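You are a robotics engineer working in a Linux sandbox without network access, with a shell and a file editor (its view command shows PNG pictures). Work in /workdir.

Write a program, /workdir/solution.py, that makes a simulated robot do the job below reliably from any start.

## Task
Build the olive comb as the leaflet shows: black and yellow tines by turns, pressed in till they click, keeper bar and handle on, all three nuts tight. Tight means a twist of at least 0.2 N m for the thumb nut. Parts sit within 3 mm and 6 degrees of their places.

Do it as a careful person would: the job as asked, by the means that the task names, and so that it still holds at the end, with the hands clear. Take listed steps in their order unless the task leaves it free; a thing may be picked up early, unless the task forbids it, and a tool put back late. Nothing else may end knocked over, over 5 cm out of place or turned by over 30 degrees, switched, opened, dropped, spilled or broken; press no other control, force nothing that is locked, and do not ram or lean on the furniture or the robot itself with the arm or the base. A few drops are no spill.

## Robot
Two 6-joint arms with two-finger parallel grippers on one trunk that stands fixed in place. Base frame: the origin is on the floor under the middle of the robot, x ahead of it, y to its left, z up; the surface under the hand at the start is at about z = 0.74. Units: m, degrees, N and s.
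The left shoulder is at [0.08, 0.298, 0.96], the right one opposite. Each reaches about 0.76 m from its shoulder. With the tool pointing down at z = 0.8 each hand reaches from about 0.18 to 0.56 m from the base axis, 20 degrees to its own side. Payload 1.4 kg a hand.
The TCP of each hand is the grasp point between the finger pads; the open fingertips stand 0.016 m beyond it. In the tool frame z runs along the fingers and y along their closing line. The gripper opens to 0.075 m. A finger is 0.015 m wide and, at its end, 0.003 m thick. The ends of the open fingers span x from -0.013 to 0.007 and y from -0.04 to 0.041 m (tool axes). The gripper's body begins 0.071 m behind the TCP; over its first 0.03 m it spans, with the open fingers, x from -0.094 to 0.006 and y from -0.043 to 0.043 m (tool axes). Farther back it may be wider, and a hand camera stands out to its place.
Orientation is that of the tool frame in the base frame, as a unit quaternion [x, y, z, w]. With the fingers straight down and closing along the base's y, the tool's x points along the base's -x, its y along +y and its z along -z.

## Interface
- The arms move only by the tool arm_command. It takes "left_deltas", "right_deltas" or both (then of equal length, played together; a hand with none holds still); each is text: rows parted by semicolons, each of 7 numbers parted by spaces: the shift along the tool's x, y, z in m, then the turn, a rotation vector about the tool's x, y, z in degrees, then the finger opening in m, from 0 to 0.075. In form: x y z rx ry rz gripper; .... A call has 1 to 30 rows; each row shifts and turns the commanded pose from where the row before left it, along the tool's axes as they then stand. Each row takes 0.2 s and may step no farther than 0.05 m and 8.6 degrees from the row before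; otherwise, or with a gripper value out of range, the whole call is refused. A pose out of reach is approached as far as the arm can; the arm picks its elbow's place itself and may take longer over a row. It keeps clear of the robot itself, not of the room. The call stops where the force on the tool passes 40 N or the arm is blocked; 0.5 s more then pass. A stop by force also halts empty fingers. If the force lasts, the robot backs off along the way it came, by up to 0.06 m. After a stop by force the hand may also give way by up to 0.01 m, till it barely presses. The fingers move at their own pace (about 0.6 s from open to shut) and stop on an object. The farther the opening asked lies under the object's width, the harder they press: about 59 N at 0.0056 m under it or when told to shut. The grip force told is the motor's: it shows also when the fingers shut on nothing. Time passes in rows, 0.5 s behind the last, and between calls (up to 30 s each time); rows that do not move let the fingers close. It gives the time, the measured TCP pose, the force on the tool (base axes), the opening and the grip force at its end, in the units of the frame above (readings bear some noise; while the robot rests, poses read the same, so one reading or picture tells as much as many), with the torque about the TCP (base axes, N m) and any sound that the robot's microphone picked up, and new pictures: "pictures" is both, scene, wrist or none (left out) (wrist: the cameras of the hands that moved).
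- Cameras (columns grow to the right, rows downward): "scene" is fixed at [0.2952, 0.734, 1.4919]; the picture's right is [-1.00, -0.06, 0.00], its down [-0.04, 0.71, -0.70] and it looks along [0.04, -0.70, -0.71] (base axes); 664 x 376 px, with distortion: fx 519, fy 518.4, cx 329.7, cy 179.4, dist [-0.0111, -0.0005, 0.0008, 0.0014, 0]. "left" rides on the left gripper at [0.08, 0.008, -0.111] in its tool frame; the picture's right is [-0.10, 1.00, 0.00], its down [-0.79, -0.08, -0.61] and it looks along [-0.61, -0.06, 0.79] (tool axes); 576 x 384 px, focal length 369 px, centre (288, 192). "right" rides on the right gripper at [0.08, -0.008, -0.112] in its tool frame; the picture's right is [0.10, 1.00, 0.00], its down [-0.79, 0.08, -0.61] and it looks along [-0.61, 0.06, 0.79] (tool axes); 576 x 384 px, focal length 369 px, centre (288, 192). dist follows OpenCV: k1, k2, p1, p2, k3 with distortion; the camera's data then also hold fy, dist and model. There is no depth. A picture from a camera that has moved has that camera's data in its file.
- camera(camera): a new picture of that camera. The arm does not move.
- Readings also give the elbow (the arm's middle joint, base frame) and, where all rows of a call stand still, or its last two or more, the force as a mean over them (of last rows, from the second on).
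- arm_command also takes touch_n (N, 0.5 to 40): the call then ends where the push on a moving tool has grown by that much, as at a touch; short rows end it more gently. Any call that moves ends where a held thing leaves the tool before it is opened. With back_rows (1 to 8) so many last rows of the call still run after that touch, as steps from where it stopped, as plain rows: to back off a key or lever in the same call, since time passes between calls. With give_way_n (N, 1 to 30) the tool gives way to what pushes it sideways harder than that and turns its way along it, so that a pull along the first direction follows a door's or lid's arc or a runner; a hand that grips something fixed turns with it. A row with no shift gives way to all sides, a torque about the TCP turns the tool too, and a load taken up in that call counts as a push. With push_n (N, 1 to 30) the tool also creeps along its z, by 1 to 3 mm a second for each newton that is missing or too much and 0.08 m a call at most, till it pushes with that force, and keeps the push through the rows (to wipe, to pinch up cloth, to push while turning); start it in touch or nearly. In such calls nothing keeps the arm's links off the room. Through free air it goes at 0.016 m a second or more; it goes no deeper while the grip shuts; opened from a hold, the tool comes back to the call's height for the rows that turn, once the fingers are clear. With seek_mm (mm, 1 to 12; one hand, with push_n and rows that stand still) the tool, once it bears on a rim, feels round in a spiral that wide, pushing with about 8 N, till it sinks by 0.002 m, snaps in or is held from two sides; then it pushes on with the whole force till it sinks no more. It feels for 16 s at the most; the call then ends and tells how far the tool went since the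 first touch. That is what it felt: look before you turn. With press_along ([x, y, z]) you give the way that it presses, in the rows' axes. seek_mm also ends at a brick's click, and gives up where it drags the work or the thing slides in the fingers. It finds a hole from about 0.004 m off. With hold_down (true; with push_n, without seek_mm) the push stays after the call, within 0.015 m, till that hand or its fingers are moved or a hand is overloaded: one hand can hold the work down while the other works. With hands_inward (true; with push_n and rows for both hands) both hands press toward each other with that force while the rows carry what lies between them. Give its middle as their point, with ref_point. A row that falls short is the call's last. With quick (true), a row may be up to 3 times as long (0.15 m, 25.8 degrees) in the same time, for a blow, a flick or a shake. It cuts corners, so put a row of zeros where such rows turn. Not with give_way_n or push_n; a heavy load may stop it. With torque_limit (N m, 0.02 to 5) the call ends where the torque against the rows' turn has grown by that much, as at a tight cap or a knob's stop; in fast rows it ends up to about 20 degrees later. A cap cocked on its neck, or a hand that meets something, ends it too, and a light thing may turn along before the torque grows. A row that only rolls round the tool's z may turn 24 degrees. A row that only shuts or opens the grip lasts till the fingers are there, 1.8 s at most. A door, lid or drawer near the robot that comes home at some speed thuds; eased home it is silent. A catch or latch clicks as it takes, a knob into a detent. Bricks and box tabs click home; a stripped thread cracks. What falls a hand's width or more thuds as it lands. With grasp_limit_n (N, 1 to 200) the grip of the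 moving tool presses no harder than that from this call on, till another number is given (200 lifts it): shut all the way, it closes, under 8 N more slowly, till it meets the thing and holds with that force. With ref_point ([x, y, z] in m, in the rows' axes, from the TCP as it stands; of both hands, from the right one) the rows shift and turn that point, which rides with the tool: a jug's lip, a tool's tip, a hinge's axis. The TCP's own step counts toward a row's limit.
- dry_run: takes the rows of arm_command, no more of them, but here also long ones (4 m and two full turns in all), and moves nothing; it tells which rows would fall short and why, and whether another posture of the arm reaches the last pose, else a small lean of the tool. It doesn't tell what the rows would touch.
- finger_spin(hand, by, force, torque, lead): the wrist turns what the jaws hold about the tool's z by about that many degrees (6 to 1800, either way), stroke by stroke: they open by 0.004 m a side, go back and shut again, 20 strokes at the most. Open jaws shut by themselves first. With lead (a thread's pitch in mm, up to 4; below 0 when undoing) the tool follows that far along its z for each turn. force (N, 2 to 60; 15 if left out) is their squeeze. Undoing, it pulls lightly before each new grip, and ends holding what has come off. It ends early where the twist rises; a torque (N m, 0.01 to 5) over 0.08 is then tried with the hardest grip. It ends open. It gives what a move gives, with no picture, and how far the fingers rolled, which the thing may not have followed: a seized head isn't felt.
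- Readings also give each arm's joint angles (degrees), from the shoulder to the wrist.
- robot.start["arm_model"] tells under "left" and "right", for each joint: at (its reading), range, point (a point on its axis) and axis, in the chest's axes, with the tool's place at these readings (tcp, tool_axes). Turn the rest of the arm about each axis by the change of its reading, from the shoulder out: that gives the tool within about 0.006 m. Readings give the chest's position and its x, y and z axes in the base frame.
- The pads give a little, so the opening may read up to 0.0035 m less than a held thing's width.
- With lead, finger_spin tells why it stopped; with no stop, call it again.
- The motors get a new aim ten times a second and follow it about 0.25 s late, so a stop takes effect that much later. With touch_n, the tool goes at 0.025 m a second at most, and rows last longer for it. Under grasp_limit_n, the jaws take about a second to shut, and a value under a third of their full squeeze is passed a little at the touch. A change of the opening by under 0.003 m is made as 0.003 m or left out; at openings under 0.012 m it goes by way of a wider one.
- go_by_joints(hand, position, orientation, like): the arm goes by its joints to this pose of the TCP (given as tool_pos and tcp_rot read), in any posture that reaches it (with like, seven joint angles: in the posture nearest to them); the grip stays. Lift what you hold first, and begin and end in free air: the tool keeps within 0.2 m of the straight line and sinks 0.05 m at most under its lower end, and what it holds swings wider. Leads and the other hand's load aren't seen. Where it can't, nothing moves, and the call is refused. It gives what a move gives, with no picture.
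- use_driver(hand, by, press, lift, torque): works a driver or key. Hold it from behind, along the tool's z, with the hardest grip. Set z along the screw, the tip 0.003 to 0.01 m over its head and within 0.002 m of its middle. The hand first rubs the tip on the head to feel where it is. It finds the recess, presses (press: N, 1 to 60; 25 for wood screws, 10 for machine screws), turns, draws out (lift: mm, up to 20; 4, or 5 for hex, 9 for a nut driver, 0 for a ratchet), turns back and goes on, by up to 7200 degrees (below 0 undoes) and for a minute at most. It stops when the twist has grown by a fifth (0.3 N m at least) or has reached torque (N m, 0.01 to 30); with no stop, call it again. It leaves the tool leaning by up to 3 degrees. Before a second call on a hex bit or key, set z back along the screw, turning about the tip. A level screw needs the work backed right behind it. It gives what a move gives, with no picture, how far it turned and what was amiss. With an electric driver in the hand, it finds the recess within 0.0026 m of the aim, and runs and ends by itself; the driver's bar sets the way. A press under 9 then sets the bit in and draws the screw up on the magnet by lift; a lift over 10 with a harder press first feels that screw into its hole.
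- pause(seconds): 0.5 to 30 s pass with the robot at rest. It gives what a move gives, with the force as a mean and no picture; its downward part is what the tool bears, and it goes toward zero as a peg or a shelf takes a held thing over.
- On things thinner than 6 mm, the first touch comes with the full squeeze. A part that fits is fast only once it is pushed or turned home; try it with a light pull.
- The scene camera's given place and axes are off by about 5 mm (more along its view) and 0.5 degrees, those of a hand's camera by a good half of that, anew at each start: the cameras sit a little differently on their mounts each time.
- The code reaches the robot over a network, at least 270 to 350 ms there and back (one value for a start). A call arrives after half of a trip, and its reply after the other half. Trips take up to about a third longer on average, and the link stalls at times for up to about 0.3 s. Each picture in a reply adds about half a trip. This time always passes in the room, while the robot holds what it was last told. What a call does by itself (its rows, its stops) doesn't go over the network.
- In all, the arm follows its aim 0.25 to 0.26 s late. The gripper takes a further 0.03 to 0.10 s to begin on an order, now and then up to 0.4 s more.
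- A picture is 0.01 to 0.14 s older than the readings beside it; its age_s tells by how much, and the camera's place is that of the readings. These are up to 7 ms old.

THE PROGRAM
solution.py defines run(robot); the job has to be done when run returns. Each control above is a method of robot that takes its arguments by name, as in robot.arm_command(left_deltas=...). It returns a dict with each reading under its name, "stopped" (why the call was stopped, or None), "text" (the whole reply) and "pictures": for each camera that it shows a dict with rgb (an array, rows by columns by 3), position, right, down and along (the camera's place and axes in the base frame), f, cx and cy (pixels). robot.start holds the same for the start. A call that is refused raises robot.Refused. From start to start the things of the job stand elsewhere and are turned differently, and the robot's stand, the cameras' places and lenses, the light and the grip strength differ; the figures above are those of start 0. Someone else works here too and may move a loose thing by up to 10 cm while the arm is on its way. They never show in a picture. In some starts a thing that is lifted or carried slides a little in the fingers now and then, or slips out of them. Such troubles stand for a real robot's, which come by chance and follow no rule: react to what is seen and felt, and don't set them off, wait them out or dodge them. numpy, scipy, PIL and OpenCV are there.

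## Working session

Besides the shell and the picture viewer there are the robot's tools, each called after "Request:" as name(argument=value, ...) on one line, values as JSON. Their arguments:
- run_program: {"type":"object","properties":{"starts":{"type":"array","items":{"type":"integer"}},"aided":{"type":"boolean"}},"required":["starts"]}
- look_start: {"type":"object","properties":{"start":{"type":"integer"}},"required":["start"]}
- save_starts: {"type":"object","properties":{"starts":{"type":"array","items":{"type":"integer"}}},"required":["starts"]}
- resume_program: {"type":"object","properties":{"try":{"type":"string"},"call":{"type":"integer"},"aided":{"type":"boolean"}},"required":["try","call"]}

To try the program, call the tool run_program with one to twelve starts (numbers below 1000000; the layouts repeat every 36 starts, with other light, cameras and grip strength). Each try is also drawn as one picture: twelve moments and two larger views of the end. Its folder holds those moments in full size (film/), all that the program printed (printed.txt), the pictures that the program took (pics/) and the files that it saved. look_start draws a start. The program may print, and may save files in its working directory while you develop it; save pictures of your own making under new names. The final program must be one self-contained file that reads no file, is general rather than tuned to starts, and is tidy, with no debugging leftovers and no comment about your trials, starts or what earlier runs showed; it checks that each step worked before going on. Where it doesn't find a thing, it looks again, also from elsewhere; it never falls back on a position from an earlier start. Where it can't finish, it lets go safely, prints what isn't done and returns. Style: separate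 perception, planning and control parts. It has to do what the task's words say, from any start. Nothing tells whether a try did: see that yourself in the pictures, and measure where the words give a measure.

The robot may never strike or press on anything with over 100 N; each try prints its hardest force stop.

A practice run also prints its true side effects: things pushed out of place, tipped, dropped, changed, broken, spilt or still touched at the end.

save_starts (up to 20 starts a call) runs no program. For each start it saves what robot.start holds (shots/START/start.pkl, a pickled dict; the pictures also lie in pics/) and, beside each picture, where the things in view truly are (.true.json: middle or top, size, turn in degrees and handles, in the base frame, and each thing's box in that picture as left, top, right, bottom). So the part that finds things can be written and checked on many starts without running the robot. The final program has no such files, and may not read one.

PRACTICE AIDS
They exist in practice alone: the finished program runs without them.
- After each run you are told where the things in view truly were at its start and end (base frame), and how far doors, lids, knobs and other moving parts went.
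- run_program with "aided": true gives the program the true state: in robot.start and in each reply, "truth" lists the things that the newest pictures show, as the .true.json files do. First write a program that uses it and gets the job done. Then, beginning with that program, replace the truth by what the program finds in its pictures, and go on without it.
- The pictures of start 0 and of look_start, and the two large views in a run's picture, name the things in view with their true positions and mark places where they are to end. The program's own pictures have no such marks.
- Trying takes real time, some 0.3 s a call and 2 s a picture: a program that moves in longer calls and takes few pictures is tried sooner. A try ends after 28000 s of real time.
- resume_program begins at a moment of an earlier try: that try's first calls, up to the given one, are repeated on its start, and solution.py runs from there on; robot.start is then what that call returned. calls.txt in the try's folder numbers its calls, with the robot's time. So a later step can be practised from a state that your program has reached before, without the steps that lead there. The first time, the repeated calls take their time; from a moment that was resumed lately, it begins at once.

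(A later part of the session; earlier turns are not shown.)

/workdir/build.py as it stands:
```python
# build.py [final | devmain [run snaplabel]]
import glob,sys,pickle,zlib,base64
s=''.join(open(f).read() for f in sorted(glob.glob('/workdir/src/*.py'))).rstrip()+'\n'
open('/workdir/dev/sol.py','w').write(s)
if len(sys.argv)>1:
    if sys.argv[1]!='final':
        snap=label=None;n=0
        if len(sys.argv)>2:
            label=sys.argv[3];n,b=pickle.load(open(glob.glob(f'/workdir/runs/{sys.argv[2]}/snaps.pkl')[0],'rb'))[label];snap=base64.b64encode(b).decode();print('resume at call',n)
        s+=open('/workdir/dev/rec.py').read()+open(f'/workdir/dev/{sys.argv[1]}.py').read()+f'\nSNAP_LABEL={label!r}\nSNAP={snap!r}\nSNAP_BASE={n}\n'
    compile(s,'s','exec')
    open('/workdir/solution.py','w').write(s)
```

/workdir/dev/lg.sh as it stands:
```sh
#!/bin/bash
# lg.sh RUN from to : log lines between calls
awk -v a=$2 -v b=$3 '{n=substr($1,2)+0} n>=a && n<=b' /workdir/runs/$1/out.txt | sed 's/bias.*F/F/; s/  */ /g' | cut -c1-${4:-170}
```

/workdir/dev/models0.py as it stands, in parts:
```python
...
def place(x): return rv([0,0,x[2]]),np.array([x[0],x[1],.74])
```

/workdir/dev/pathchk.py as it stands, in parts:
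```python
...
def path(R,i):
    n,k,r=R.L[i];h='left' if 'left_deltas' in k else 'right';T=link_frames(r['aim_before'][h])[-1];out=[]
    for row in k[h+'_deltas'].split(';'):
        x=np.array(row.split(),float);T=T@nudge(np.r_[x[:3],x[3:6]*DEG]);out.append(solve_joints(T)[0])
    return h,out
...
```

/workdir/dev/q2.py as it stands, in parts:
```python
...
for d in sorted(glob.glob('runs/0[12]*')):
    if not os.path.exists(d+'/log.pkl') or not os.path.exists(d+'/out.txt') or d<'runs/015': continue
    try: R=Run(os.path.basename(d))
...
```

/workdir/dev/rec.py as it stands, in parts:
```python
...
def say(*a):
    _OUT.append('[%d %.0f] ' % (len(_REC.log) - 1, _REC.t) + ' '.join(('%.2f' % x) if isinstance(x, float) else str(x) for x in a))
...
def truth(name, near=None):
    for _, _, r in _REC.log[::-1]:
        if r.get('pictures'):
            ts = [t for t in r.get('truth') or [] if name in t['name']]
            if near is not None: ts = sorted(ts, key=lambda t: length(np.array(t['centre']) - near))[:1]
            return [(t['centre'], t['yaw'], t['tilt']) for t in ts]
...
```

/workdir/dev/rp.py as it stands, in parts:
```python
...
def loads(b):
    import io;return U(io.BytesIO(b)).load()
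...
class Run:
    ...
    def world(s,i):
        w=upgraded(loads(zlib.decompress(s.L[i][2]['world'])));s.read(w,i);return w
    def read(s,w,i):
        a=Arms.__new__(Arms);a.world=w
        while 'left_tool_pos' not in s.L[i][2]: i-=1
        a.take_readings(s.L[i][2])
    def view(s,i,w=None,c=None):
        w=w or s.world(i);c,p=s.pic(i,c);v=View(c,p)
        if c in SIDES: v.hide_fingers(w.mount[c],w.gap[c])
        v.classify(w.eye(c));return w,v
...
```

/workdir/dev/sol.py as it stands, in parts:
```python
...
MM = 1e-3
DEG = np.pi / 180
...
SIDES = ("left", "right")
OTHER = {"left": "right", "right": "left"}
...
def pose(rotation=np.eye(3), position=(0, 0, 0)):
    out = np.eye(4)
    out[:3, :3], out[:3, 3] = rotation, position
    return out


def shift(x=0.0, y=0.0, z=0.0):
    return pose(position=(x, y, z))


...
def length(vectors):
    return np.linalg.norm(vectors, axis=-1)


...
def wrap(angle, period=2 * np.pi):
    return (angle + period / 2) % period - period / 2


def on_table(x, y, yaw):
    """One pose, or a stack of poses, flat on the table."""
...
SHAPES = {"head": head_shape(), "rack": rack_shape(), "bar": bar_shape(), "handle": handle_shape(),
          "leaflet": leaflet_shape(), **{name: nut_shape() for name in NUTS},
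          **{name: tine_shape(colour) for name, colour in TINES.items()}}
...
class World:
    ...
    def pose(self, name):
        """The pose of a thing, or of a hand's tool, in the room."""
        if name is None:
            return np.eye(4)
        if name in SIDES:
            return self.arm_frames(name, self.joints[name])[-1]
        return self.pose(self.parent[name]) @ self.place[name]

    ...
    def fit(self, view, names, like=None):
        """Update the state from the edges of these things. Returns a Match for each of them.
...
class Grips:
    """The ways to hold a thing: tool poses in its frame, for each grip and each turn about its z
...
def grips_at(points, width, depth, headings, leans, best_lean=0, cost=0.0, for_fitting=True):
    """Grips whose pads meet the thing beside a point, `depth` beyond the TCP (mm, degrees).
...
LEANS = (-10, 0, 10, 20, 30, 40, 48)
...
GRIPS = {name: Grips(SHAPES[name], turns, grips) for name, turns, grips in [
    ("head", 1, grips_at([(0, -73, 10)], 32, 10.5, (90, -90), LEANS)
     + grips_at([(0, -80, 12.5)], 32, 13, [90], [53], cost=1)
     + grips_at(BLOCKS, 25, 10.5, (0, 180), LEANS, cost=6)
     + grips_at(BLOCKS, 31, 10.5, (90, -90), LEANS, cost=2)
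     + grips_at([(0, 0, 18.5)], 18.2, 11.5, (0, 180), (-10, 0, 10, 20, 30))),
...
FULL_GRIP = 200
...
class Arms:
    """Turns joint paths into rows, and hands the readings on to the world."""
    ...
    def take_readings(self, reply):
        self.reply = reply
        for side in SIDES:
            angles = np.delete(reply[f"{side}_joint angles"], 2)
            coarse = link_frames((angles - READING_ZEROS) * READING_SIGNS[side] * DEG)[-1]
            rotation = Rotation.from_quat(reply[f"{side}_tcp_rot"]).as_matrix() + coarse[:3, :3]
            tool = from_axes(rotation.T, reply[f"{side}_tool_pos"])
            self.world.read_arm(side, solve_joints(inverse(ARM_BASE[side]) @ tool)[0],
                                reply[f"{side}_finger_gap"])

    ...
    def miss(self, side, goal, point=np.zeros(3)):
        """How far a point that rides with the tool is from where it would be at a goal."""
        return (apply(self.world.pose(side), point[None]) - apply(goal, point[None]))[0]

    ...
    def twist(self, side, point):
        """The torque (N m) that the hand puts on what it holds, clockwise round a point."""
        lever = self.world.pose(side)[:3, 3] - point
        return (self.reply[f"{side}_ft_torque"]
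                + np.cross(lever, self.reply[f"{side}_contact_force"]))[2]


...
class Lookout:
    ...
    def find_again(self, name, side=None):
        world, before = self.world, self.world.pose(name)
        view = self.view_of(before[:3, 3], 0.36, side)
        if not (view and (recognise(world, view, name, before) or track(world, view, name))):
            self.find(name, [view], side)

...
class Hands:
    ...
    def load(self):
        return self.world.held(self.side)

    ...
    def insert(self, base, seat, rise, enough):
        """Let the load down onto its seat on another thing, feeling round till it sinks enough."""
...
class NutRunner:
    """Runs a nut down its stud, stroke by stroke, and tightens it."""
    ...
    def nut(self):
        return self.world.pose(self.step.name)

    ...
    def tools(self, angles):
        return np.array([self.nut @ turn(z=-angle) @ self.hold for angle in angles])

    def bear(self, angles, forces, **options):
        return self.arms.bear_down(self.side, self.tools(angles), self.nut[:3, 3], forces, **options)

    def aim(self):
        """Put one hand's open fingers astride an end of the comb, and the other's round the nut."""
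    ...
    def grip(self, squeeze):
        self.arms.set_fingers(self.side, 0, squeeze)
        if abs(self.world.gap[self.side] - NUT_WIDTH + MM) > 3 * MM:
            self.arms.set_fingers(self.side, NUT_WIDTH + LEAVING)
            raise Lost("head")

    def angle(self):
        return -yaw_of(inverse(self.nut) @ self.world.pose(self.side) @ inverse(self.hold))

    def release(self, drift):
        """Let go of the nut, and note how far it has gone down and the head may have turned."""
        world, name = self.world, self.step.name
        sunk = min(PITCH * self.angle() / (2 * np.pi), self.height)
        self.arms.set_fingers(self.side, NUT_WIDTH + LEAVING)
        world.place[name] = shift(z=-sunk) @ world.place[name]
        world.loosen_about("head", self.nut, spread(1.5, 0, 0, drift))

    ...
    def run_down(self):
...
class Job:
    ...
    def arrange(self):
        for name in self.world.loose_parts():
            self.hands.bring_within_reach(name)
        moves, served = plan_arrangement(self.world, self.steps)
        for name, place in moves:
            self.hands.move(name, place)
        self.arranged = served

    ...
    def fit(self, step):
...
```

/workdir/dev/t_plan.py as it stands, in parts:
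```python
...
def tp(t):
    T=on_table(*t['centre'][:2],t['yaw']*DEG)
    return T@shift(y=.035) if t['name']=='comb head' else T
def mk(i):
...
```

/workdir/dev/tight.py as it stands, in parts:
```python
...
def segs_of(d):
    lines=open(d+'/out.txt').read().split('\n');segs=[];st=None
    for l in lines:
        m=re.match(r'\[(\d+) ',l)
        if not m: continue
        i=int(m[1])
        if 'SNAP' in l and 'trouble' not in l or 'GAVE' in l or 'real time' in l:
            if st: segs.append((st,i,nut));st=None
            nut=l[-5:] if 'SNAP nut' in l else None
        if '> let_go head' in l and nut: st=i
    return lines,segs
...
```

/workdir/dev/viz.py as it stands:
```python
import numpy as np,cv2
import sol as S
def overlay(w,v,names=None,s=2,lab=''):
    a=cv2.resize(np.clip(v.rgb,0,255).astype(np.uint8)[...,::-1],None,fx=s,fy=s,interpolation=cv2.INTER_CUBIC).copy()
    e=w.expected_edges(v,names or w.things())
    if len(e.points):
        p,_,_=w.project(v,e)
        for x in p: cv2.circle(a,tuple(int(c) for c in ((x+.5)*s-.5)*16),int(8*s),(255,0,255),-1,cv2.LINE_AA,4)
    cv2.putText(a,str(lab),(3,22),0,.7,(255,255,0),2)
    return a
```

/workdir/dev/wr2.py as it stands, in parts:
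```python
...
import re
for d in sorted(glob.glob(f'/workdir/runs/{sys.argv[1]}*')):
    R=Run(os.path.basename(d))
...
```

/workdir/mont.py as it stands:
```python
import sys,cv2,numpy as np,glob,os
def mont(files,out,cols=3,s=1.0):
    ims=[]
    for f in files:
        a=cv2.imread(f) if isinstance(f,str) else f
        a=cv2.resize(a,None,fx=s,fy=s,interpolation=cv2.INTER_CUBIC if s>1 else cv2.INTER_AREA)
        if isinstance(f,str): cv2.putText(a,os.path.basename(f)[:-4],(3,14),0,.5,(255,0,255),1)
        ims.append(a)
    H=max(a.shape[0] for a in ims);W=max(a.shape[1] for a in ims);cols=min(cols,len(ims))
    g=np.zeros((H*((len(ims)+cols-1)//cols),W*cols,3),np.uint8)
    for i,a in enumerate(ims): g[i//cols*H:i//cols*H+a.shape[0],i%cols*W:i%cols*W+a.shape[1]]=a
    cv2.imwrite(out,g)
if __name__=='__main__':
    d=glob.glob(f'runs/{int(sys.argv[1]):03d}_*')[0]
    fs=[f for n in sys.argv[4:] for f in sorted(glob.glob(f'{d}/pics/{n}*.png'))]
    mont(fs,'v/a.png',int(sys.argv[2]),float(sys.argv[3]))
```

```bash
cd /workdir && export OMP_NUM_THREADS=1 && cat > dev/wr.py <<'E'
import sys; sys.path.insert(0,'dev')
from rp import *
import re
for d in sorted(glob.glob(f'/workdir/runs/{sys.argv[1]}*')):
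    R=Run(os.path.basename(d)); nut=sys.argv[2] if len(sys.argv)>2 else None
    def state(ids):
        for i in ids:
            T=R.L[i][2].get('truth') or []; w=R.world(i); H=[t for t in T if t['name']=='comb head']
            if not H: continue
            H=H[0]; F=on_table(*H['centre'][:2],H['yaw']*DEG)@shift(y=.035); p=(F@w.place[nut])[:3,3]
            N=[t for t in T if 'nut' in t['name'] and length(t['centre'][:2]-p[:2])<.015]
            return H['yaw'],N[0]['yaw']-H['yaw'] if N else np.nan,p,w
    for l in open(d+'/out.txt'):
        if 'SNAP nut' in l: nut=l.strip()[-5:]
        if '> twist' in l:
            i=int(l[1:].split()[0]); s=l.split()[4]; o=OTHER[s]
            a=state([k for k in R.P if 0<k<i][::-1]); b=state([k for k in R.P if k>i])
            if not b: continue
            r0,r1=R.L[i-1][2],R.L[i][2]
            rot=(Rotation.from_quat(r1[s+'_tcp_rot'])*Rotation.from_quat(r0[s+'_tcp_rot']).inv()).as_rotvec()[2]/DEG
            w=a[3]; R.read(w,i); tw=(r1[s+'_ft_torque']+np.cross(w.pose(s)[:3,3]-w.pose(nut)[:3,3],r1[s+'_contact_force']))[2]
            lean=np.arccos(-w.pose(s)[2,2])/DEG
            print(re.sub(' +',' ',f"{d.split('start')[1]} {nut} x{w.place[nut][0,3]/MM:.0f} {i} {s[0]}{lean:.0f} hand {rot:.0f} head {wrap(b[0]-a[0],360):.0f} nut {wrap(b[1]-a[1],360):.0f} tw {tw:.2f} raw {r1[s+'_ft_torque'][2]} mv {((b[2]-a[2])[:2]/MM).round()} F {np.round(r1[s+'_contact_force'])} gap {r0[s+'_finger_gap']/MM:.1f} {r1[s+'_finger_gap']/MM:.1f} g {r1[s+'_gripper_force']:.0f} oth {((np.array(r1[o+'_tool_pos'])-r0[o+'_tool_pos'])[:2]/MM).round()}"))
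E
python dev/wr.py 023
```

```text
38 nut 2 x143 221 l0 hand -43 head 2 nut -41 tw 0.27 raw 0.26 mv [1. 2.] F [-2. 1. 9.] gap 25.9 25.9 g 52 oth [-0. 0.]
38 nut 2 x143 237 l0 hand -42 head 0 nut -39 tw 0.36 raw 0.36 mv [0. 1.] F [ 2. -3. 8.] gap 25.8 25.8 g 52 oth [-2. -0.]
38 nut 2 x143 248 l1 hand -42 head 0 nut -29 tw 0.39 raw 0.39 mv [-2. 1.] F [ 3. -3. 8.] gap 25.9 25.8 g 52 oth [-3. -0.]
38 nut 1 x-143 378 r10 hand -41 head 1 nut -23 tw 0.47 raw 0.47 mv [-1. -2.] F [ 0. -2. 9.] gap 26.2 25.8 g 52 oth [1. 0.]
38 nut 1 x-143 386 r10 hand -42 head 0 nut -10 tw 0.51 raw 0.5 mv [ 1. -1.] F [ 2. -0. 9.] gap 25.9 26.2 g 52 oth [1. 1.]
38 nut 1 x-143 394 r10 hand -42 head -1 nut 0 tw 0.51 raw 0.51 mv [-2. -1.] F [-0. -1. 8.] gap 25.9 26.2 g 51 oth [1. 1.]
38 nut 3 x-0 545 r2 hand -40 head -5 nut nan tw 0.59 raw 0.59 mv [-6. -5.] F [-3. -2. 8.] gap 25.8 26.0 g 52 oth [4. 5.]
38 nut 3 x-0 566 r2 hand -41 head -7 nut nan tw 0.58 raw 0.56 mv [-7. -5.] F [4. 0. 8.] gap 25.9 26.0 g 52 oth [6. 5.]
38 nut 3 x-0 585 r0 hand -42 head -2 nut nan tw 0.31 raw 0.31 mv [-2. 0.] F [-0. -0. 8.] gap 25.8 26.0 g 52 oth [4. 4.]
38 nut 3 x-0 592 r1 hand -43 head 0 nut nan tw 0.36 raw 0.36 mv [0. 0.] F [2. 1. 8.] gap 25.9 26.0 g 52 oth [0. 0.]
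44 nut 3 x143 255 r10 hand -42 head 1 nut -28 tw 0.43 raw 0.43 mv [ 1. -0.] F [-4. -2. 8.] gap 25.8 25.8 g 54 oth [2. 1.]
44 nut 3 x143 262 r10 hand -41 head -2 nut -7 tw 0.58 raw 0.58 mv [-4. -3.] F [-3. -2. 8.] gap 25.8 25.8 g 54 oth [1. 1.]
44 nut 3 x143 270 r9 hand -41 head 0 nut -2 tw 0.59 raw 0.59 mv [-1. -0.] F [-1. -1. 7.] gap 25.8 25.8 g 54 oth [2. 1.]
44 nut 2 x-143 395 l1 hand -42 head 1 nut -29 tw 0.52 raw 0.51 mv [-1. -0.] F [-3. 2. 8.] gap 26.1 26.1 g 54 oth [-6. -2.]
44 nut 2 x-143 402 l1 hand -41 head 0 nut -1 tw 0.57 raw 0.57 mv [-1. 0.] F [-0. 0. 10.] gap 26.1 26.1 g 53 oth [-4. -1.]
44 nut 2 x-143 412 l1 hand -40 head 1 nut -2 tw 0.59 raw 0.59 mv [-3. 0.] F [ 2. -2. 9.] gap 26.1 26.1 g 54 oth [-5. -1.]
54 nut 2 x143 332 l10 hand -43 head 3 nut -42 tw 0.35 raw 0.34 mv [-1. 1.] F [-6. 3. 9.] gap 25.8 25.8 g 54 oth [-1. 0.]
54 nut 2 x143 349 l10 hand -42 head 0 nut -38 tw 0.39 raw 0.38 mv [-1. -0.] F [ 2. -3. 9.] gap 26.2 26.2 g 54 oth [-2. 1.]
54 nut 2 x143 357 l10 hand -42 head -1 nut -27 tw 0.53 raw 0.53 mv [2. 2.] F [ 2. -2. 8.] gap 26.2 25.8 g 54 oth [-4. 1.]
54 nut 3 x-143 475 r2 hand -40 head -1 nut -27 tw 0.55 raw 0.55 mv [-6. -1.] F [-1. 0. 10.] gap 25.8 26.2 g 54 oth [ 3. -1.]
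54 nut 3 x-143 482 r2 hand -41 head 0 nut -1 tw 0.59 raw 0.58 mv [-6. -1.] F [ 4. -1. 8.] gap 26.2 25.8 g 54 oth [ 1. -0.]
54 nut 3 x-143 490 r2 hand -41 head -2 nut -1 tw 0.52 raw 0.52 mv [-6. -0.] F [ 4. -0. 10.] gap 26.2 25.8 g 54 oth [ 1. -0.]
54 nut 1 x-0 683 r1 hand -40 head -4 nut nan tw 0.55 raw 0.56 mv [-2. 2.] F [ 5. -0. 8.] gap 25.8 25.8 g 54 oth [6. 4.]
54 nut 1 x-0 705 r0 hand -43 head -3 nut nan tw 0.23 raw 0.24 mv [-2. 1.] F [4. 0. 7.] gap 25.8 25.8 g 54 oth [5. 3.]
54 nut 1 x-0 712 r1 hand -43 head -3 nut nan tw 0.25 raw 0.25 mv [-4. 1.] F [ 0. -0. 7.] gap 25.8 26.2 g 54 oth [3. 2.]
54 nut 1 x-0 721 r0 hand -42 head 1 nut nan tw 0.33 raw 0.33 mv [-1. -2.] F [-3. -0. 7.] gap 25.8 25.8 g 54 oth [1. 0.]
77 nut 1 x143 211 l0 hand -43 head 3 nut -43 tw 0.24 raw 0.24 mv [-4. -0.] F [-1. 0. 8.] gap 25.8 25.8 g 59 oth [-1. -0.]
77 nut 1 x143 221 l1 hand -42 head 0 nut -38 tw 0.39 raw 0.39 mv [-1. 1.] F [-1. 0. 8.] gap 25.8 25.8 g 59 oth [-1. -0.]
77 nut 1 x143 228 l1 hand -41 head 0 nut -26 tw 0.46 raw 0.46 mv [-1. -1.] F [-1. -0. 10.] gap 25.9 25.8 g 59 oth [-1. 0.]
77 nut 2 x-143 349 r2 hand -40 head -2 nut -31 tw 0.65 raw 0.66 mv [-7. -2.] F [-1. 2. 8.] gap 25.8 26.0 g 59 oth [ 7. -3.]
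77 nut 2 x-143 357 r3 hand -40 head -2 nut -1 tw 0.64 raw 0.66 mv [-10. -1.] F [-2. 1. 7.] gap 26.2 25.9 g 59 oth [ 5. -3.]
77 nut 2 x-143 364 r1 hand -41 head 1 nut -2 tw 0.48 raw 0.48 mv [ 0. -2.] F [-1. -0. 8.] gap 25.8 25.9 g 59 oth [ 1. -1.]
90 nut 2 x143 291 l0 hand -41 head -1 nut -37 tw 0.64 raw 0.65 mv [4. 1.] F [ 3. -4. 6.] gap 26.6 26.2 g 54 oth [-11. 1.]
90 nut 2 x143 303 l0 hand -39 head -1 nut -23 tw 0.89 raw 0.91 mv [1. 1.] F [ 3. -2. 7.] gap 26.2 26.2 g 54 oth [-15. 1.]
90 nut 2 x143 314 l1 hand -41 head -1 nut -12 tw 0.61 raw 0.59 mv [ 4. -2.] F [-2. 2. 6.] gap 26.2 26.2 g 54 oth [-17. 1.]
90 nut 3 x-143 441 r2 hand -40 head 0 nut -33 tw 0.66 raw 0.67 mv [-8. -1.] F [ 1. 0. 10.] gap 26.2 25.9 g 54 oth [ 5. -1.]
90 nut 3 x-143 449 r1 hand -37 head -2 nut -32 tw 1.09 raw 1.08 mv [-3. 1.] F [-4. 0. 9.] gap 26.6 26.2 g 54 oth [10. 1.]
90 nut 3 x-143 459 r2 hand -37 head -3 nut -2 tw 1.12 raw 1.13 mv [-11. -2.] F [-1. 1. 9.] gap 26.2 26.2 g 54 oth [10. -2.]
```

```bash
cd /workdir && export OMP_NUM_THREADS=1 && sh dev/lg.sh 023_start38 366 380 140; cat > dev/mksnap.py <<'E'
import sys; sys.path.insert(0,'dev')
from rp import *
import types
m=sys.modules['solx']=types.ModuleType('solx')
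for c in (Lead,Step): c.__module__='solx'; setattr(m,c.__name__,c)
R=Run(sys.argv[1]); i=int(sys.argv[2]); f=R.d+'/snaps.pkl'; S_=pickle.load(open(f,'rb'))
n,b=max((v for k,v in S_.items() if v[0]<=i and not k.startswith('at')),key=lambda v:v[0]); w,a,j,h=loads(zlib.decompress(b))
a['aim']=R.L[i][2]['aim_before']
for s in SIDES:
    k=max(k for k in range(i+1) if f'{s}_deltas' in R.L[k][1]); a['opening'][s]=float(R.L[k][1][f'{s}_deltas'].split()[-1])
S_[f'at{i}']=(i,zlib.compress(pickle.dumps((R.world(i).__dict__,a,j,h)),1)); pickle.dump(S_,open(f,'wb')); print([s.name for s in j['steps']])
E
cat > dev/x9.py <<'E'
def main(job, rec, label):
    w, a = job.world, job.arms
    r = NutRunner(job.hands, job.steps[0])
    def note(lab):
        tw = Arms.twist.__closure__[0].cell_contents(a, r.side, r.nut[:3, 3]); F = a.reply[r.side + '_contact_force']
        a.view(r.side); n = truth('nut', r.nut[:3, 3])[0]; h = truth('head')[0]
        say('AT', lab, 'hand %.0f' % (r.angle() / DEG), 'nut %d' % ((n[1] - h[1]) % 360), 'head', h[1], 'tw %.2f' % tw, F, 'gap %.1f' % (w.gap[r.side] / MM), 'z %.1f' % (a.miss(r.side, r.tools([0])[0])[2] / MM))
    for force, angles in ((10, (0, 8, 16, 24, 32, 40, 48)), (0, (0, 8, 16, 24, 32, 40, 48)), (10, (0, 8, 16, 32, 48)), (0, (0, -6, -12, -18, -24, -30, -24, -18, -12, -6, 0, 6, 12, 24))):
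        r.aim(); note('open'); r.grip(FULL_GRIP)
        for x in angles:
            r.bear(np.array([x, x]) * DEG, force); note('%d/%d' % (force, x))
        r.bear([r.angle() - 4 * DEG] * 3, np.linspace(force, 0, 3)); note('eased'); r.release(4); note('released')
E
```

```text
[372 971] TEXT stopped in row 3 (right hand): the torque grew by the amount asked; the commanded pose is now the measured one 
[373 973] > wring
[374 976] travel r [ 532. -287. 855.] lean 10 miss [ 0.9 -0.5 1. ] F [0.0, 0.1, -0.2] gap 36.0
[375 976] track right head True 433/475 [ 1.9 -1.6 0. ] [-0. 0. 0.3] arm [ 0.1 -0.4 -0.7]
[376 980] travel r [ 536. -275. 801.] lean 10 miss [-0.1 -0.4 2.6] F [1.8, -0.2, 0.9] gap 36.0
[378 985] > twist right [ 0.54 -0.27 0.78]
[378 985] < twist 0.4720
[380 988] < wring 0.4720
[380 988] > wring
```

```bash
cd /workdir && export OMP_NUM_THREADS=1 && sh dev/lg.sh 023_start38 355 366 140 | grep track; python dev/mksnap.py 023_start38 375 && python build.py x9 023_start38 at375
```

```text
[358 937] track right head True 438/480 [ 2.5 -2. 0. ] [-0. -0. 0.2] arm [ 0.1 -0.3 -0.7]
['nut 1', 'handle', 'nut 3']
resume at call 375
```

Request:
resume_program(try="023_start38", call=375, aided=true)

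```text
start 38: the program ran to its end; ended at 1040 s after 52 calls; force stops 0; side effects: none; picture: runs/025_start38/film.png
truly, at the start (base frame, m): comb head middle [0.483, -0.196, 0.767], turned -165.0 degrees; keeper bar middle [0.329, -0.482, 0.746], turned -82.0 degrees; comb handle middle [0.478, -0.445, 0.753], turned 27.0 degrees; long tine middle [0.576, 0.188, 0.794], turned -103.0 degrees; long tine middle [0.568, 0.153, 0.794], turned -103.0 degrees; long tine middle [0.56, 0.118, 0.794], turned -103.0 degrees; long tine middle [0.552, 0.082, 0.794], turned -103.0 degrees; long tine middle [0.544, 0.047, 0.794], turned -103.0 degrees; long tine middle [0.536, 0.012, 0.794], turned -103.0 degrees; short tine middle [0.525, 0.181, 0.783], turned -103.0 degrees; short tine middle [0.517, 0.146, 0.783], turned -103.0 degrees; short tine middle [0.509, 0.111, 0.783], turned -103.0 degrees; short tine middle [0.501, 0.076, 0.783], turned -103.0 degrees; short tine middle [0.493, 0.041, 0.783], turned -103.0 degrees; thumb nut middle [0.624, -0.399, 0.748], turned 77.0 degrees; tine board middle [0.532, 0.105, 0.748], turned -103.0 degrees
truly, at the end (base frame, m): comb head middle [0.477, -0.146, 0.767], turned 125.0 degrees; keeper bar middle [0.45, -0.165, 0.774], turned -55.0 degrees; comb handle middle [0.478, -0.445, 0.753], turned 27.0 degrees; long tine middle [0.576, 0.188, 0.794], turned -103.0 degrees; long tine middle [0.568, 0.153, 0.794], turned -103.0 degrees; long tine middle [0.56, 0.118, 0.794], turned -103.0 degrees; long tine middle [0.552, 0.082, 0.794], turned -103.0 degrees; long tine middle [0.544, 0.047, 0.794], turned -103.0 degrees; long tine middle [0.536, 0.012, 0.794], turned -103.0 degrees;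 short tine middle [0.525, 0.181, 0.783], turned -103.0 degrees; short tine middle [0.517, 0.146, 0.783], turned -103.0 degrees; short tine middle [0.509, 0.111, 0.783], turned -103.0 degrees; short tine middle [0.501, 0.076, 0.783], turned -103.0 degrees; short tine middle [0.493, 0.041, 0.783], turned -103.0 degrees; thumb nut middle [0.368, -0.048, 0.789], turned 11.0 degrees; thumb nut middle [0.532, -0.283, 0.789], turned 119.0 degrees
2085, in make_sure
    if not self.glance(side, name):
           ~~~~~~~~~~~^^^^^^^^^^^^
  File "solution.py", line 2079, in glance
    raise Lost(name)
<run_path>.Lost: the head is not where it was
```

```bash
cd /workdir && grep -E "AT|Error|TEXT" runs/025_start38/out.txt | cut -c1-130
```

```text
[6 986] AT open hand -0 nut 27 head 128.00 tw 0.00 [-4.5, -1.6, -0.4] gap 36.0 z 0.7
[9 990] AT 10/0 hand -0 nut 27 head 128.00 tw 0.06 [-0.1, -1.2, 9.5] gap 26.2 z 1.0
[11 991] AT 10/8 hand 6 nut 21 head 128.00 tw 0.46 [-5.7, -1.1, 10.1] gap 26.2 z 0.9
[13 993] AT 10/16 hand 14 nut 14 head 127.00 tw 0.36 [2.9, -0.9, 10.3] gap 26.2 z 1.3
[15 995] AT 10/24 hand 21 nut 8 head 127.00 tw 0.46 [1.2, -1.3, 10.4] gap 26.2 z 1.3
[17 997] AT 10/32 hand 29 nut 5 head 127.00 tw 0.52 [7.4, -0.3, 9.9] gap 26.2 z 1.4
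[19 999] AT 10/40 hand 37 nut 4 head 127.00 tw 0.44 [-3.0, -1.3, 9.6] gap 25.8 z 0.4
[21 1000] AT 10/48 hand 44 nut 1 head 127.00 tw 0.52 [2.9, -0.6, 9.8] gap 25.8 z 0.3
[23 1002] AT eased hand 41 nut 2 head 129.00 tw -0.19 [-12.6, -1.4, -0.3] gap 25.8 z 3.0
[25 1005] AT released hand 41 nut 2 head 129.00 tw -0.04 [0.0, 0.2, 0.1] gap 35.8 z 3.1
[31 1016] AT open hand -0 nut 2 head 129.00 tw 0.00 [3.3, -0.1, -0.5] gap 35.8 z -1.2
[34 1019] AT 0/0 hand -0 nut 2 head 129.00 tw 0.04 [3.4, 0.3, -0.3] gap 25.9 z -1.1
[36 1021] AT 0/8 hand 5 nut 0 head 126.00 tw 0.44 [1.0, -0.8, -1.1] gap 25.9 z -0.9
[38 1023] AT 0/16 hand 12 nut 0 head 125.00 tw 0.53 [-2.0, -1.1, 0.3] gap 26.0 z -0.9
[40 1025] AT 0/24 hand 21 nut 0 head 124.00 tw 0.40 [-0.2, -0.8, 0.3] gap 25.8 z -0.9
[42 1027] AT 0/32 hand 28 nut 358 head 123.00 tw 0.63 [0.3, 0.2, 0.5] gap 25.9 z -0.6
[44 1028] AT 0/40 hand 36 nut 355 head 122.00 tw 0.62 [-3.9, -1.2, -0.4] gap 26.1 z -1.1
[46 1030] AT 0/48 hand 44 nut 354 head 122.00 tw 0.57 [-0.1, -0.9, -0.3] gap 26.2 z -1.2
[48 1032] AT eased hand 41 nut 354 head 125.00 tw -0.10 [0.5, 0.1, 0.1] gap 26.2 z -0.6
[50 1034] AT released hand 41 nut 354 head 125.00 tw -0.06 [1.6, -1.0, -1.4] gap 36.2 z -0.5
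```

```bash
cd /workdir && export OMP_NUM_THREADS=1 && cat > dev/q1.py <<'E'
import sys; sys.path.insert(0,'dev')
from rp import *
for d in sorted(glob.glob('runs/023*'))[1:]:
    R=Run(os.path.basename(d)); out=[]
    for i,(n,k,r) in enumerate(R.L):
        if 'torque_limit' in k:
            s='left' if 'left_deltas' in k else 'right'; r0=R.L[i-1][2]
            rot=(Rotation.from_quat(r[s+'_tcp_rot'])*Rotation.from_quat(r0[s+'_tcp_rot']).inv()).as_rotvec()[2]/DEG
            out.append('%.0f:%.2f'%(-rot,r[s+'_ft_torque'][2]))
            if r['stopped']: print(d[-2:],i,s[0],len(out),*out[-7:],r['stopped'][:18]); out=[]
E
python dev/q1.py; grep -E "AT|twist|spin" runs/022*/out.txt | cut -c1-150 | head -50; grep -n "tight\|twist\|nut" start0/pics/000_scene.json | head
```

```text
38 215 l 19 119:0.05 119:0.13 120:0.07 119:0.05 120:0.11 119:0.07 26:-0.08 stopped in row 5 (
38 372 r 19 120:0.14 119:0.07 120:0.12 119:0.09 120:0.08 119:0.09 17:-0.06 stopped in row 3 (
38 538 r 19 119:0.13 119:0.09 119:0.13 119:0.09 120:0.14 119:0.12 24:-0.05 stopped in row 4 (
44 248 r 19 120:0.08 119:0.11 120:0.19 119:0.12 119:0.13 120:0.13 19:-0.06 stopped in row 4 (
44 389 l 19 119:0.10 120:0.12 119:0.10 120:0.08 120:0.09 120:0.09 25:-0.13 stopped in row 5 (
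54 325 l 19 119:0.14 118:0.06 119:0.15 119:0.14 119:0.13 119:0.10 24:-0.07 stopped in row 4 (
54 467 r 19 119:0.07 119:0.08 119:0.09 119:0.11 119:0.08 119:0.03 22:-0.11 stopped in row 4 (
54 677 r 19 120:0.09 120:0.04 120:0.06 120:0.07 120:0.08 119:0.03 23:-0.04 stopped in row 4 (
77 204 l 19 119:0.07 119:0.11 119:0.10 120:0.13 120:0.09 120:0.11 16:-0.06 stopped in row 3 (
77 342 r 19 120:0.11 119:0.09 119:0.12 119:0.09 120:0.07 120:0.11 25:-0.11 stopped in row 4 (
90 283 l 19 119:0.11 119:0.06 119:0.10 119:0.08 119:0.08 119:0.13 15:-0.09 stopped in row 3 (
90 435 r 19 120:0.07 120:0.09 119:0.04 120:0.07 120:0.04 119:0.08 25:-0.04 stopped in row 5 (
[217 1235] > twist right [ 0.51 -0.22  0.78]
[217 1235] < twist 0.1416
[218 1239] > twist right [ 0.51 -0.22  0.78]
[218 1239] < twist 0.1490
[220 1241] > twist right [ 0.51 -0.22  0.78]
[220 1241] < twist 0.2296
[221 1245] > twist right [ 0.51 -0.22  0.78]
[221 1245] < twist 0.1992
[223 1246] > twist right [ 0.51 -0.22  0.78]
[223 1246] < twist 0.2831
[224 1250] > twist right [ 0.51 -0.22  0.78]
[224 1250] < twist 0.2402
[226 1252] > twist right [ 0.51 -0.22  0.78]
[226 1252] < twist 0.3374
[227 1256] > twist right [ 0.51 -0.22  0.78]
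[227 1256] < twist 0.2662
[229 1257] > twist right [ 0.51 -0.22  0.78]
[229 1257] < twist 0.4415
[230 1261] > twist right [ 0.51 -0.22  0.78]
[230 1261] < twist 0.3353
[232 1263] > twist right [ 0.51 -0.22  0.78]
[232 1263] < twist 0.4079
[233 1267] > twist right [ 0.51 -0.22  0.78]
[233 1267] < twist 0.3565
[235 1268] > twist right [ 0.51 -0.22  0.78]
[235 1268] < twist 0.4171
[236 1272] > twist right [ 0.51 -0.22  0.78]
[236 1272] < twist 0.3019
[238 1274] > twist right [ 0.51 -0.22  0.78]
[238 1274] < twist 0.7302
[239 1278] > twist right [ 0.51 -0.22  0.78]
[239 1278] < twist 0.3901
[241 1279] > twist right [ 0.51 -0.22  0.78]
[241 1279] < twist 0.6748
[242 1283] > twist right [ 0.51 -0.22  0.78]
[242 1283] < twist 0.4158
[244 1285] > twist right [ 0.51 -0.22  0.78]
[244 1285] < twist 0.5955
[245 1289] > twist right [ 0.51 -0.22  0.78]
[245 1289] < twist 0.4290
[247 1290] > twist right [ 0.51 -0.22  0.78]
[247 1290] < twist 0.7234
[248 1294] > twist right [ 0.51 -0.22  0.78]
[248 1294] < twist 0.4428
[250 1296] > twist right [ 0.51 -0.22  0.78]
[250 1296] < twist 0.5866
[251 1300] > twist right [ 0.51 -0.22  0.78]
[251 1300] < twist 0.5026
[260 1319] > twist right [ 0.5  -0.22  0.78]
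[260 1319] < twist 0.3070
```

```bash
cd /workdir && export OMP_NUM_THREADS=1 && for r in 018 019 021; do python dev/wr.py $r 2>&1 | awk '{k=$1" "$3" "$4; if(k!=p){printf "\n%s:",k; p=k} printf " %s[h%s n%s %s]",$6,$10,$12,substr($14,2)}' | sed 's/ nnan//g'; done; echo; grep -h TEXT runs/02[13]*/out.txt | sed 's/.*TEXT//; s/[0-9.]\+/N/g' | sort | uniq -c | sort -rn | cut -c1-150 | head -12
```

```text
104 3 x143: l10[h0 n-43 .19] l10[h0 n-43 .15] l10[h0 n-43 .14] l10[h0 n-43 .16] l10[h0 n-43 .28] l10[h0 n-43 .17] l10[h0 n-43 .26] l10[h0 n-43 .27] l10[h0 n-43 .26] l10[h0 n-43 .31] l10[h0 n-43 .31] l10[h0 n-43 .25] l10[h-3 n-36 .23] l10[h-3 n-36 .25] l10[h-3 n-36 .33] l10[h-3 n-36 .34] l9[h-3 n-36 .39] l9[h-3 n-36 .29] l10[h-3 n-36 .56] l10[h-3 n-36 .39] l10[h-3 n-36 .28] l10[h-3 n-36 .48] l9[h-3 n-36 .44] l9[h-3 n-36 .46]
104 1 x-143: l20[h-4 n-20 .33] l20[h-4 n-20 .31] l20[h-4 n-20 .41] l20[h-4 n-20 .40] l20[h-4 n-20 .62] l20[h-4 n-20 .35] l20[h-4 n-20 .58] l20[h-4 n-20 .61]
104 2 x0: r2[h1 .39] r2[h1 .32] r2[h1 .48] r3[h1 .44] r3[h1 .50] r3[h1 .49] r3[h1 .55]
37 1 x143: r0[h-2 n-24 .35] r0[h-2 n-24 .27] r1[h-2 n-24 .28] r1[h-2 n-24 .35] r1[h-2 n-24 .34] r1[h-2 n-24 .39] r1[h-2 n-24 .42] r1[h-2 n-24 .55] r1[h-2 n-24 .53] r2[h-2 n-24 .54]
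37 3 x-143: l10[h-2 n-22 .20] l10[h-2 n-22 .24] l10[h-2 n-22 .27] l10[h-2 n-22 .18] l10[h-2 n-22 .48] l10[h-2 n-22 .45] l10[h-2 n-22 .45] l10[h-2 n-22 .62]
37 2 x-0: l2[h1 .30] l2[h1 .22] l2[h1 .25] l2[h1 .28] l3[h1 .45] l3[h1 .31] l3[h1 .36] l3[h1 .40]
38 2 x143: r0[h-4 n-22 .21] r0[h-4 n-22 .30] r0[h-4 n-22 .35] r1[h-4 n-22 .38] r1[h-4 n-22 .42] r2[h-4 n-22 .54] r2[h-4 n-22 .49] r2[h-4 n-22 .41] r2[h-4 n-22 .46] r2[h-4 n-22 .54] r2[h-4 n-22 .56]
38 1 x-143: l10[h-2 n-23 .16] l10[h-2 n-23 .23] l10[h-2 n-23 .22] l10[h-2 n-23 .35] l10[h-2 n-23 .37] l10[h-2 n-23 .44] l10[h-2 n-23 .64] l10[h-2 n-23 .65]
38 3 x0: l2[h0 .27] l2[h0 .22] l2[h0 .36] l3[h0 .37] l3[h0 .43] l3[h0 .36] l3[h0 .55] l3[h0 .60]
44 2 x143: r10[h-1 n-43 .27] r10[h-1 n-43 .35] r10[h-1 n-43 .18] r10[h-1 n-43 .17] r10[h-1 n-43 .24] r10[h-1 n-43 .22] r10[h-1 n-43 .29] r10[h-1 n-43 .27] r10[h-1 n-43 .30] r10[h-1 n-43 .31] r10[h-1 n-43 .25] r10[h-1 n-43 .27] r10[h-3 n-34 .24] r10[h-3 n-34 .30] r10[h-3 n-34 .45] r10[h-3 n-34 .32] r10[h-3 n-34 .39] r10[h-3 n-34 .34] r11[h-3 n-34 .36] r10[h-3 n-34 .61] r11[h-3 n-34 .50] r11[h-3 n-34 .45] r11[h-3 n-34 .60]
44 1 x-143: l0[h-1 n-24 .23] l0[h-1 n-24 .34] l0[h-1 n-24 .38] l0[h-1 n-24 .38] l0[h-1 n-24 .48] l0[h-1 n-24 .46] l0[h-1 n-24 .57] l0[h-1 n-24 .59]
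44 3 x0: r2[h0 .32] r2[h0 .32] r2[h0 .21] r2[h0 .34] r3[h0 .33] r2[h0 .34] r2[h0 .21] r2[h0 .34] r2[h1 .36] r2[h1 .25] r2[h1 .40] r2[h1 .32] r2[h1 .33] r2[h1 .53] r2[h1 .45] r2[h1 .51]
45 2 x143: r0[h-2 n-42 .21] r0[h-2 n-42 .20] r0[h-2 n-42 .15] r0[h-2 n-42 .18] r0[h-2 n-42 .27] r0[h-2 n-42 .24] r1[h-2 n-42 .19] r0[h-2 n-42 .24] r0[h-2 n-42 .27] r0[h-2 n-42 .40] r0[h-2 n-42 .30] r1[h-2 n-42 .31] r0[h-4 n-2 .39] r0[h-4 n-2 .52] r1[h-4 n-2 .63] r1[h-4 n-2 .72]
45 1 x-143: l0[h-2 n-24 .28] l0[h-2 n-24 .45] l0[h-2 n-24 .34] l0[h-2 n-24 .43] l1[h-2 n-24 .45] l0[h-2 n-24 .46] l0[h-2 n-24 .55] l0[h-2 n-24 .50]
45 3 x0: r2[h0 .29] r2[h0 .24] r2[h0 .29] r2[h0 .34] r2[h0 .37] r2[h0 .54] r2[h0 .49] r2[h0 .52]
50 3 x143: r10[h0 n-23 .19] r10[h0 n-23 .31] r10[h0 n-23 .33] r10[h0 n-23 .44] r10[h0 n-23 .43] r9[h0 n-23 .57] r9[h0 n-23 .51]
50 1 x-143: l20[h0 n-45 .07] l20[h0 n-45 .07] l20[h0 n-45 .05] l20[h0 n-45 .07] l20[h0 n-45 .12] l20[h0 n-45 .00] l20[h0 n-45 .10] l20[h0 n-45 .09] l20[h0 n-45 .02] l20[h0 n-45 .06] l20[h0 n-45 .04] l20[h0 n-45 .15] l20[h-1 n-24 .11] l20[h-1 n-24 .39] l20[h-1 n-24 .22] l20[h-1 n-24 .38] l20[h-1 n-24 .35] l20[h-1 n-24 .49] l20[h-1 n-24 .72] l20[h-1 n-24 .68]
50 2 x-0: r1[h1 .31] r2[h1 .33] r2[h1 .26] r2[h1 .20] r2[h1 .30] r2[h1 .35] r3[h1 .40] r2[h1 .42]
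51 2 x143: l20[h0 n-43 .12] l20[h0 n-43 .22] l20[h0 n-43 .24] l20[h0 n-43 .18] l20[h0 n-43 .21] l20[h0 n-43 .14] l20[h0 n-43 .27] l20[h0 n-43 .31] l20[h0 n-43 .23] l20[h0 n-43 .43] l20[h0 n-43 .23] l19[h0 n-43 .27] l20[h-3 n-38 .22] l20[h-3 n-38 .35] l20[h-3 n-38 .48] l20[h-3 n-38 .41] l20[h-3 n-38 .37] l20[h-3 n-38 .26] l20[h-3 n-38 .33] l20[h-3 n-38 .44] l20[h-3 n-38 .45] l20[h-3 n-38 .52] l20[h-3 n-38 .48] l20[h-3 n-38 .56]
51 3 x-143: r1[h-2 n-22 .23] r0[h-2 n-22 .19] r0[h-2 n-22 .29] r0[h-2 n-22 .43] r1[h-2 n-22 .36] r1[h-2 n-22 .45] r1[h-2 n-22 .44] r1[h-2 n-22 .60] r1[h-2 n-22 .47]
51 1 x0: l2[h0 .22] l3[h0 .23] l3[h0 .39] l3[h0 .39] l3[h0 .50] l3[h0 .37] l3[h0 .43] l3[h0 .46]
59 2 x143: r10[h-1 n-22 .35] r10[h-1 n-22 .30] r10[h-1 n-22 .46] r9[h-1 n-22 .44] r9[h-1 n-22 .48] r9[h-1 n-22 .52] r9[h-1 n-22 .54]
59 1 x-143: l20[h-2 n-16 .33] l20[h-2 n-16 .34] l20[h-2 n-16 .40] l20[h-2 n-16 .34] l20[h-2 n-16 .72] l20[h-2 n-16 .63]
59 3 x-0: r2[h1 .24] r2[h1 .37] r2[h1 .33] r2[h1 .40] r2[h1 .47] r2[h1 .39] r3[h1 .41] r3[h1 .31]
60 3 x143: l10[h-2 n-29 .29] l10[h-2 n-29 .24] l10[h-2 n-29 .32] l10[h-2 n-29 .36] l10[h-2 n-29 .44] l10[h-2 n-29 .50] l10[h-2 n-29 .36] l10[h-2 n-29 .32] l9[h-2 n-29 .41] l9[h-2 n-29 .50] l9[h-2 n-29 .35] l9[h-2 n-29 .26]
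60 1 x-143: l20[h-4 n-34 .30] l20[h-4 n-34 .26] l20[h-4 n-34 .32] l20[h-4 n-34 .39] l20[h-4 n-34 .39] l20[h-4 n-34 .48] l20[h-4 n-34 .44] l20[h-4 n-34 .45] l20[h-4 n-34 .32] l20[h-4 n-34 .40] l20[h-4 n-34 .33] l20[h-4 n-34 .28] l20[h-4 n-32 .26] l20[h-4 n-32 .33] l20[h-4 n-32 .52] l20[h-4 n-32 .35] l20[h-4 n-32 .46] l20[h-4 n-32 .33] l20[h-4 n-32 .38] l20[h-4 n-32 .55] l20[h-4 n-32 .41] l20[h-4 n-32 .42] l20[h-4 n-32 .40] l19[h-4 n-32 .45]
60 2 x-0: r2[h0 .37] r2[h0 .36] r2[h0 .54] r2[h0 .48] r2[h0 .52]
    108   heard: snap
     23  stopped in row N (right hand): the torque grew by the amount asked; the commanded pose is now the measured one 
     23  stopped in row N (left hand): the torque grew by the amount asked; the commanded pose is now the measured one 
      2  stopped in row N (right hand): the held thing left the tool; the commanded pose is now the measured one 
      1  stopped in row N (right hand): the force on the tool changed by as much as was asked; the commanded pose now lies on the row's line, as far a
      1   right hand out of reach, approached as far as the arm can: row N (row N: joint N, N at its end (N is at the shoulder); short by N m and N de
      1   right hand out of reach, approached as far as the arm can: row N (row N: joint N at its end (N is at the shoulder); short by N m and N degre
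      1   heard: thud
```

```bash
cd /workdir && export OMP_NUM_THREADS=1 && grep -E "> (move|take)|recognise right head|recognise left head" runs/023_start38/out.txt | head -14 | cut -c1-80; cat > dev/x9.py <<'E'
def main(job, rec, label):
    w, a = job.world, job.arms
    GRIPS["end"] = Grips(SHAPES["head"], 2, grips_at([(143, 0, 21)], 41, 11.5, (0, 180), (-30, -20, *LEANS)))
    step = job.steps[2]; job.steps = [step]
    job.arrange(); job.fit(step)
    r = NutRunner(job.hands, step)
    def note(lab):
        tw = Arms.twist.__closure__[0].cell_contents(a, r.side, r.nut[:3, 3]); F = a.reply[r.side + '_contact_force']
        a.view(r.side); n = truth('nut', r.nut[:3, 3])[0]; h = truth('head')[0]
        say('AT', lab, 'hand %.0f' % (r.angle() / DEG), 'nut %d' % ((n[1] - h[1]) % 360), '%.3f' % n[0][2], 'head %d' % h[1], 'tw %.2f' % tw)
    def aim():
        for _ in range(4):
            try: return r.aim()
            except Lost as l: job.lookout.find_again(l.name)
    aim(); note('first')
    try: r.run_down()
    except Trouble as t: say('AT', t)
    for force, angles in ((10, (0, 8, 16, 24, 32, 44)), (10, (8, 20, 32, 44)), (10, (8, 20, 32, 44, 30, 20, 8, -6, -20))):
        aim(); note('open'); r.grip(FULL_GRIP)
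        for x in angles:
            r.bear(np.array([x, x]) * DEG, force); note('%d/%d' % (force, x))
        r.bear([r.angle() - 4 * DEG * np.sign(x)] * 3, np.linspace(force, 0, 3)); r.release(4)
    aim(); note('open')
E
```

```text
[9 18]   recognise right head True 443/464 443/464 447/466 116/494 [ 11.5 -13.9 
[38 92]   recognise left head True 434/474 429/473 435/475 319/451 [ 2.1 -0.1  0
[41 104] > move nut 3 (0.440 -0.700 0)
[43 121] > take nut 3 (1 6 22)
[56 150] > move head (0.430 -0.175 130)
[58 155] > take head (1 66 0)
[71 184]   recognise right head True 513/536 513/536 513/536 400/513 [0.1 1.3 0.
[71 184] > take bar (1 1 1)
[101 247] > take nut 2 (1 4 0)
[253 645] > take nut 1 (1 3 22)
[400 1036] > take handle (1 4 0)
[411 1072]   recognise right head True 324/346 325/347 317/378 [0.3 1.7 0. ] [0.
[423 1102] > take nut 3 (1 3 21)
[553 1453]   recognise right head True 520/602 522/602 383/523 [ 0.4  1.7 -0. ] 
```

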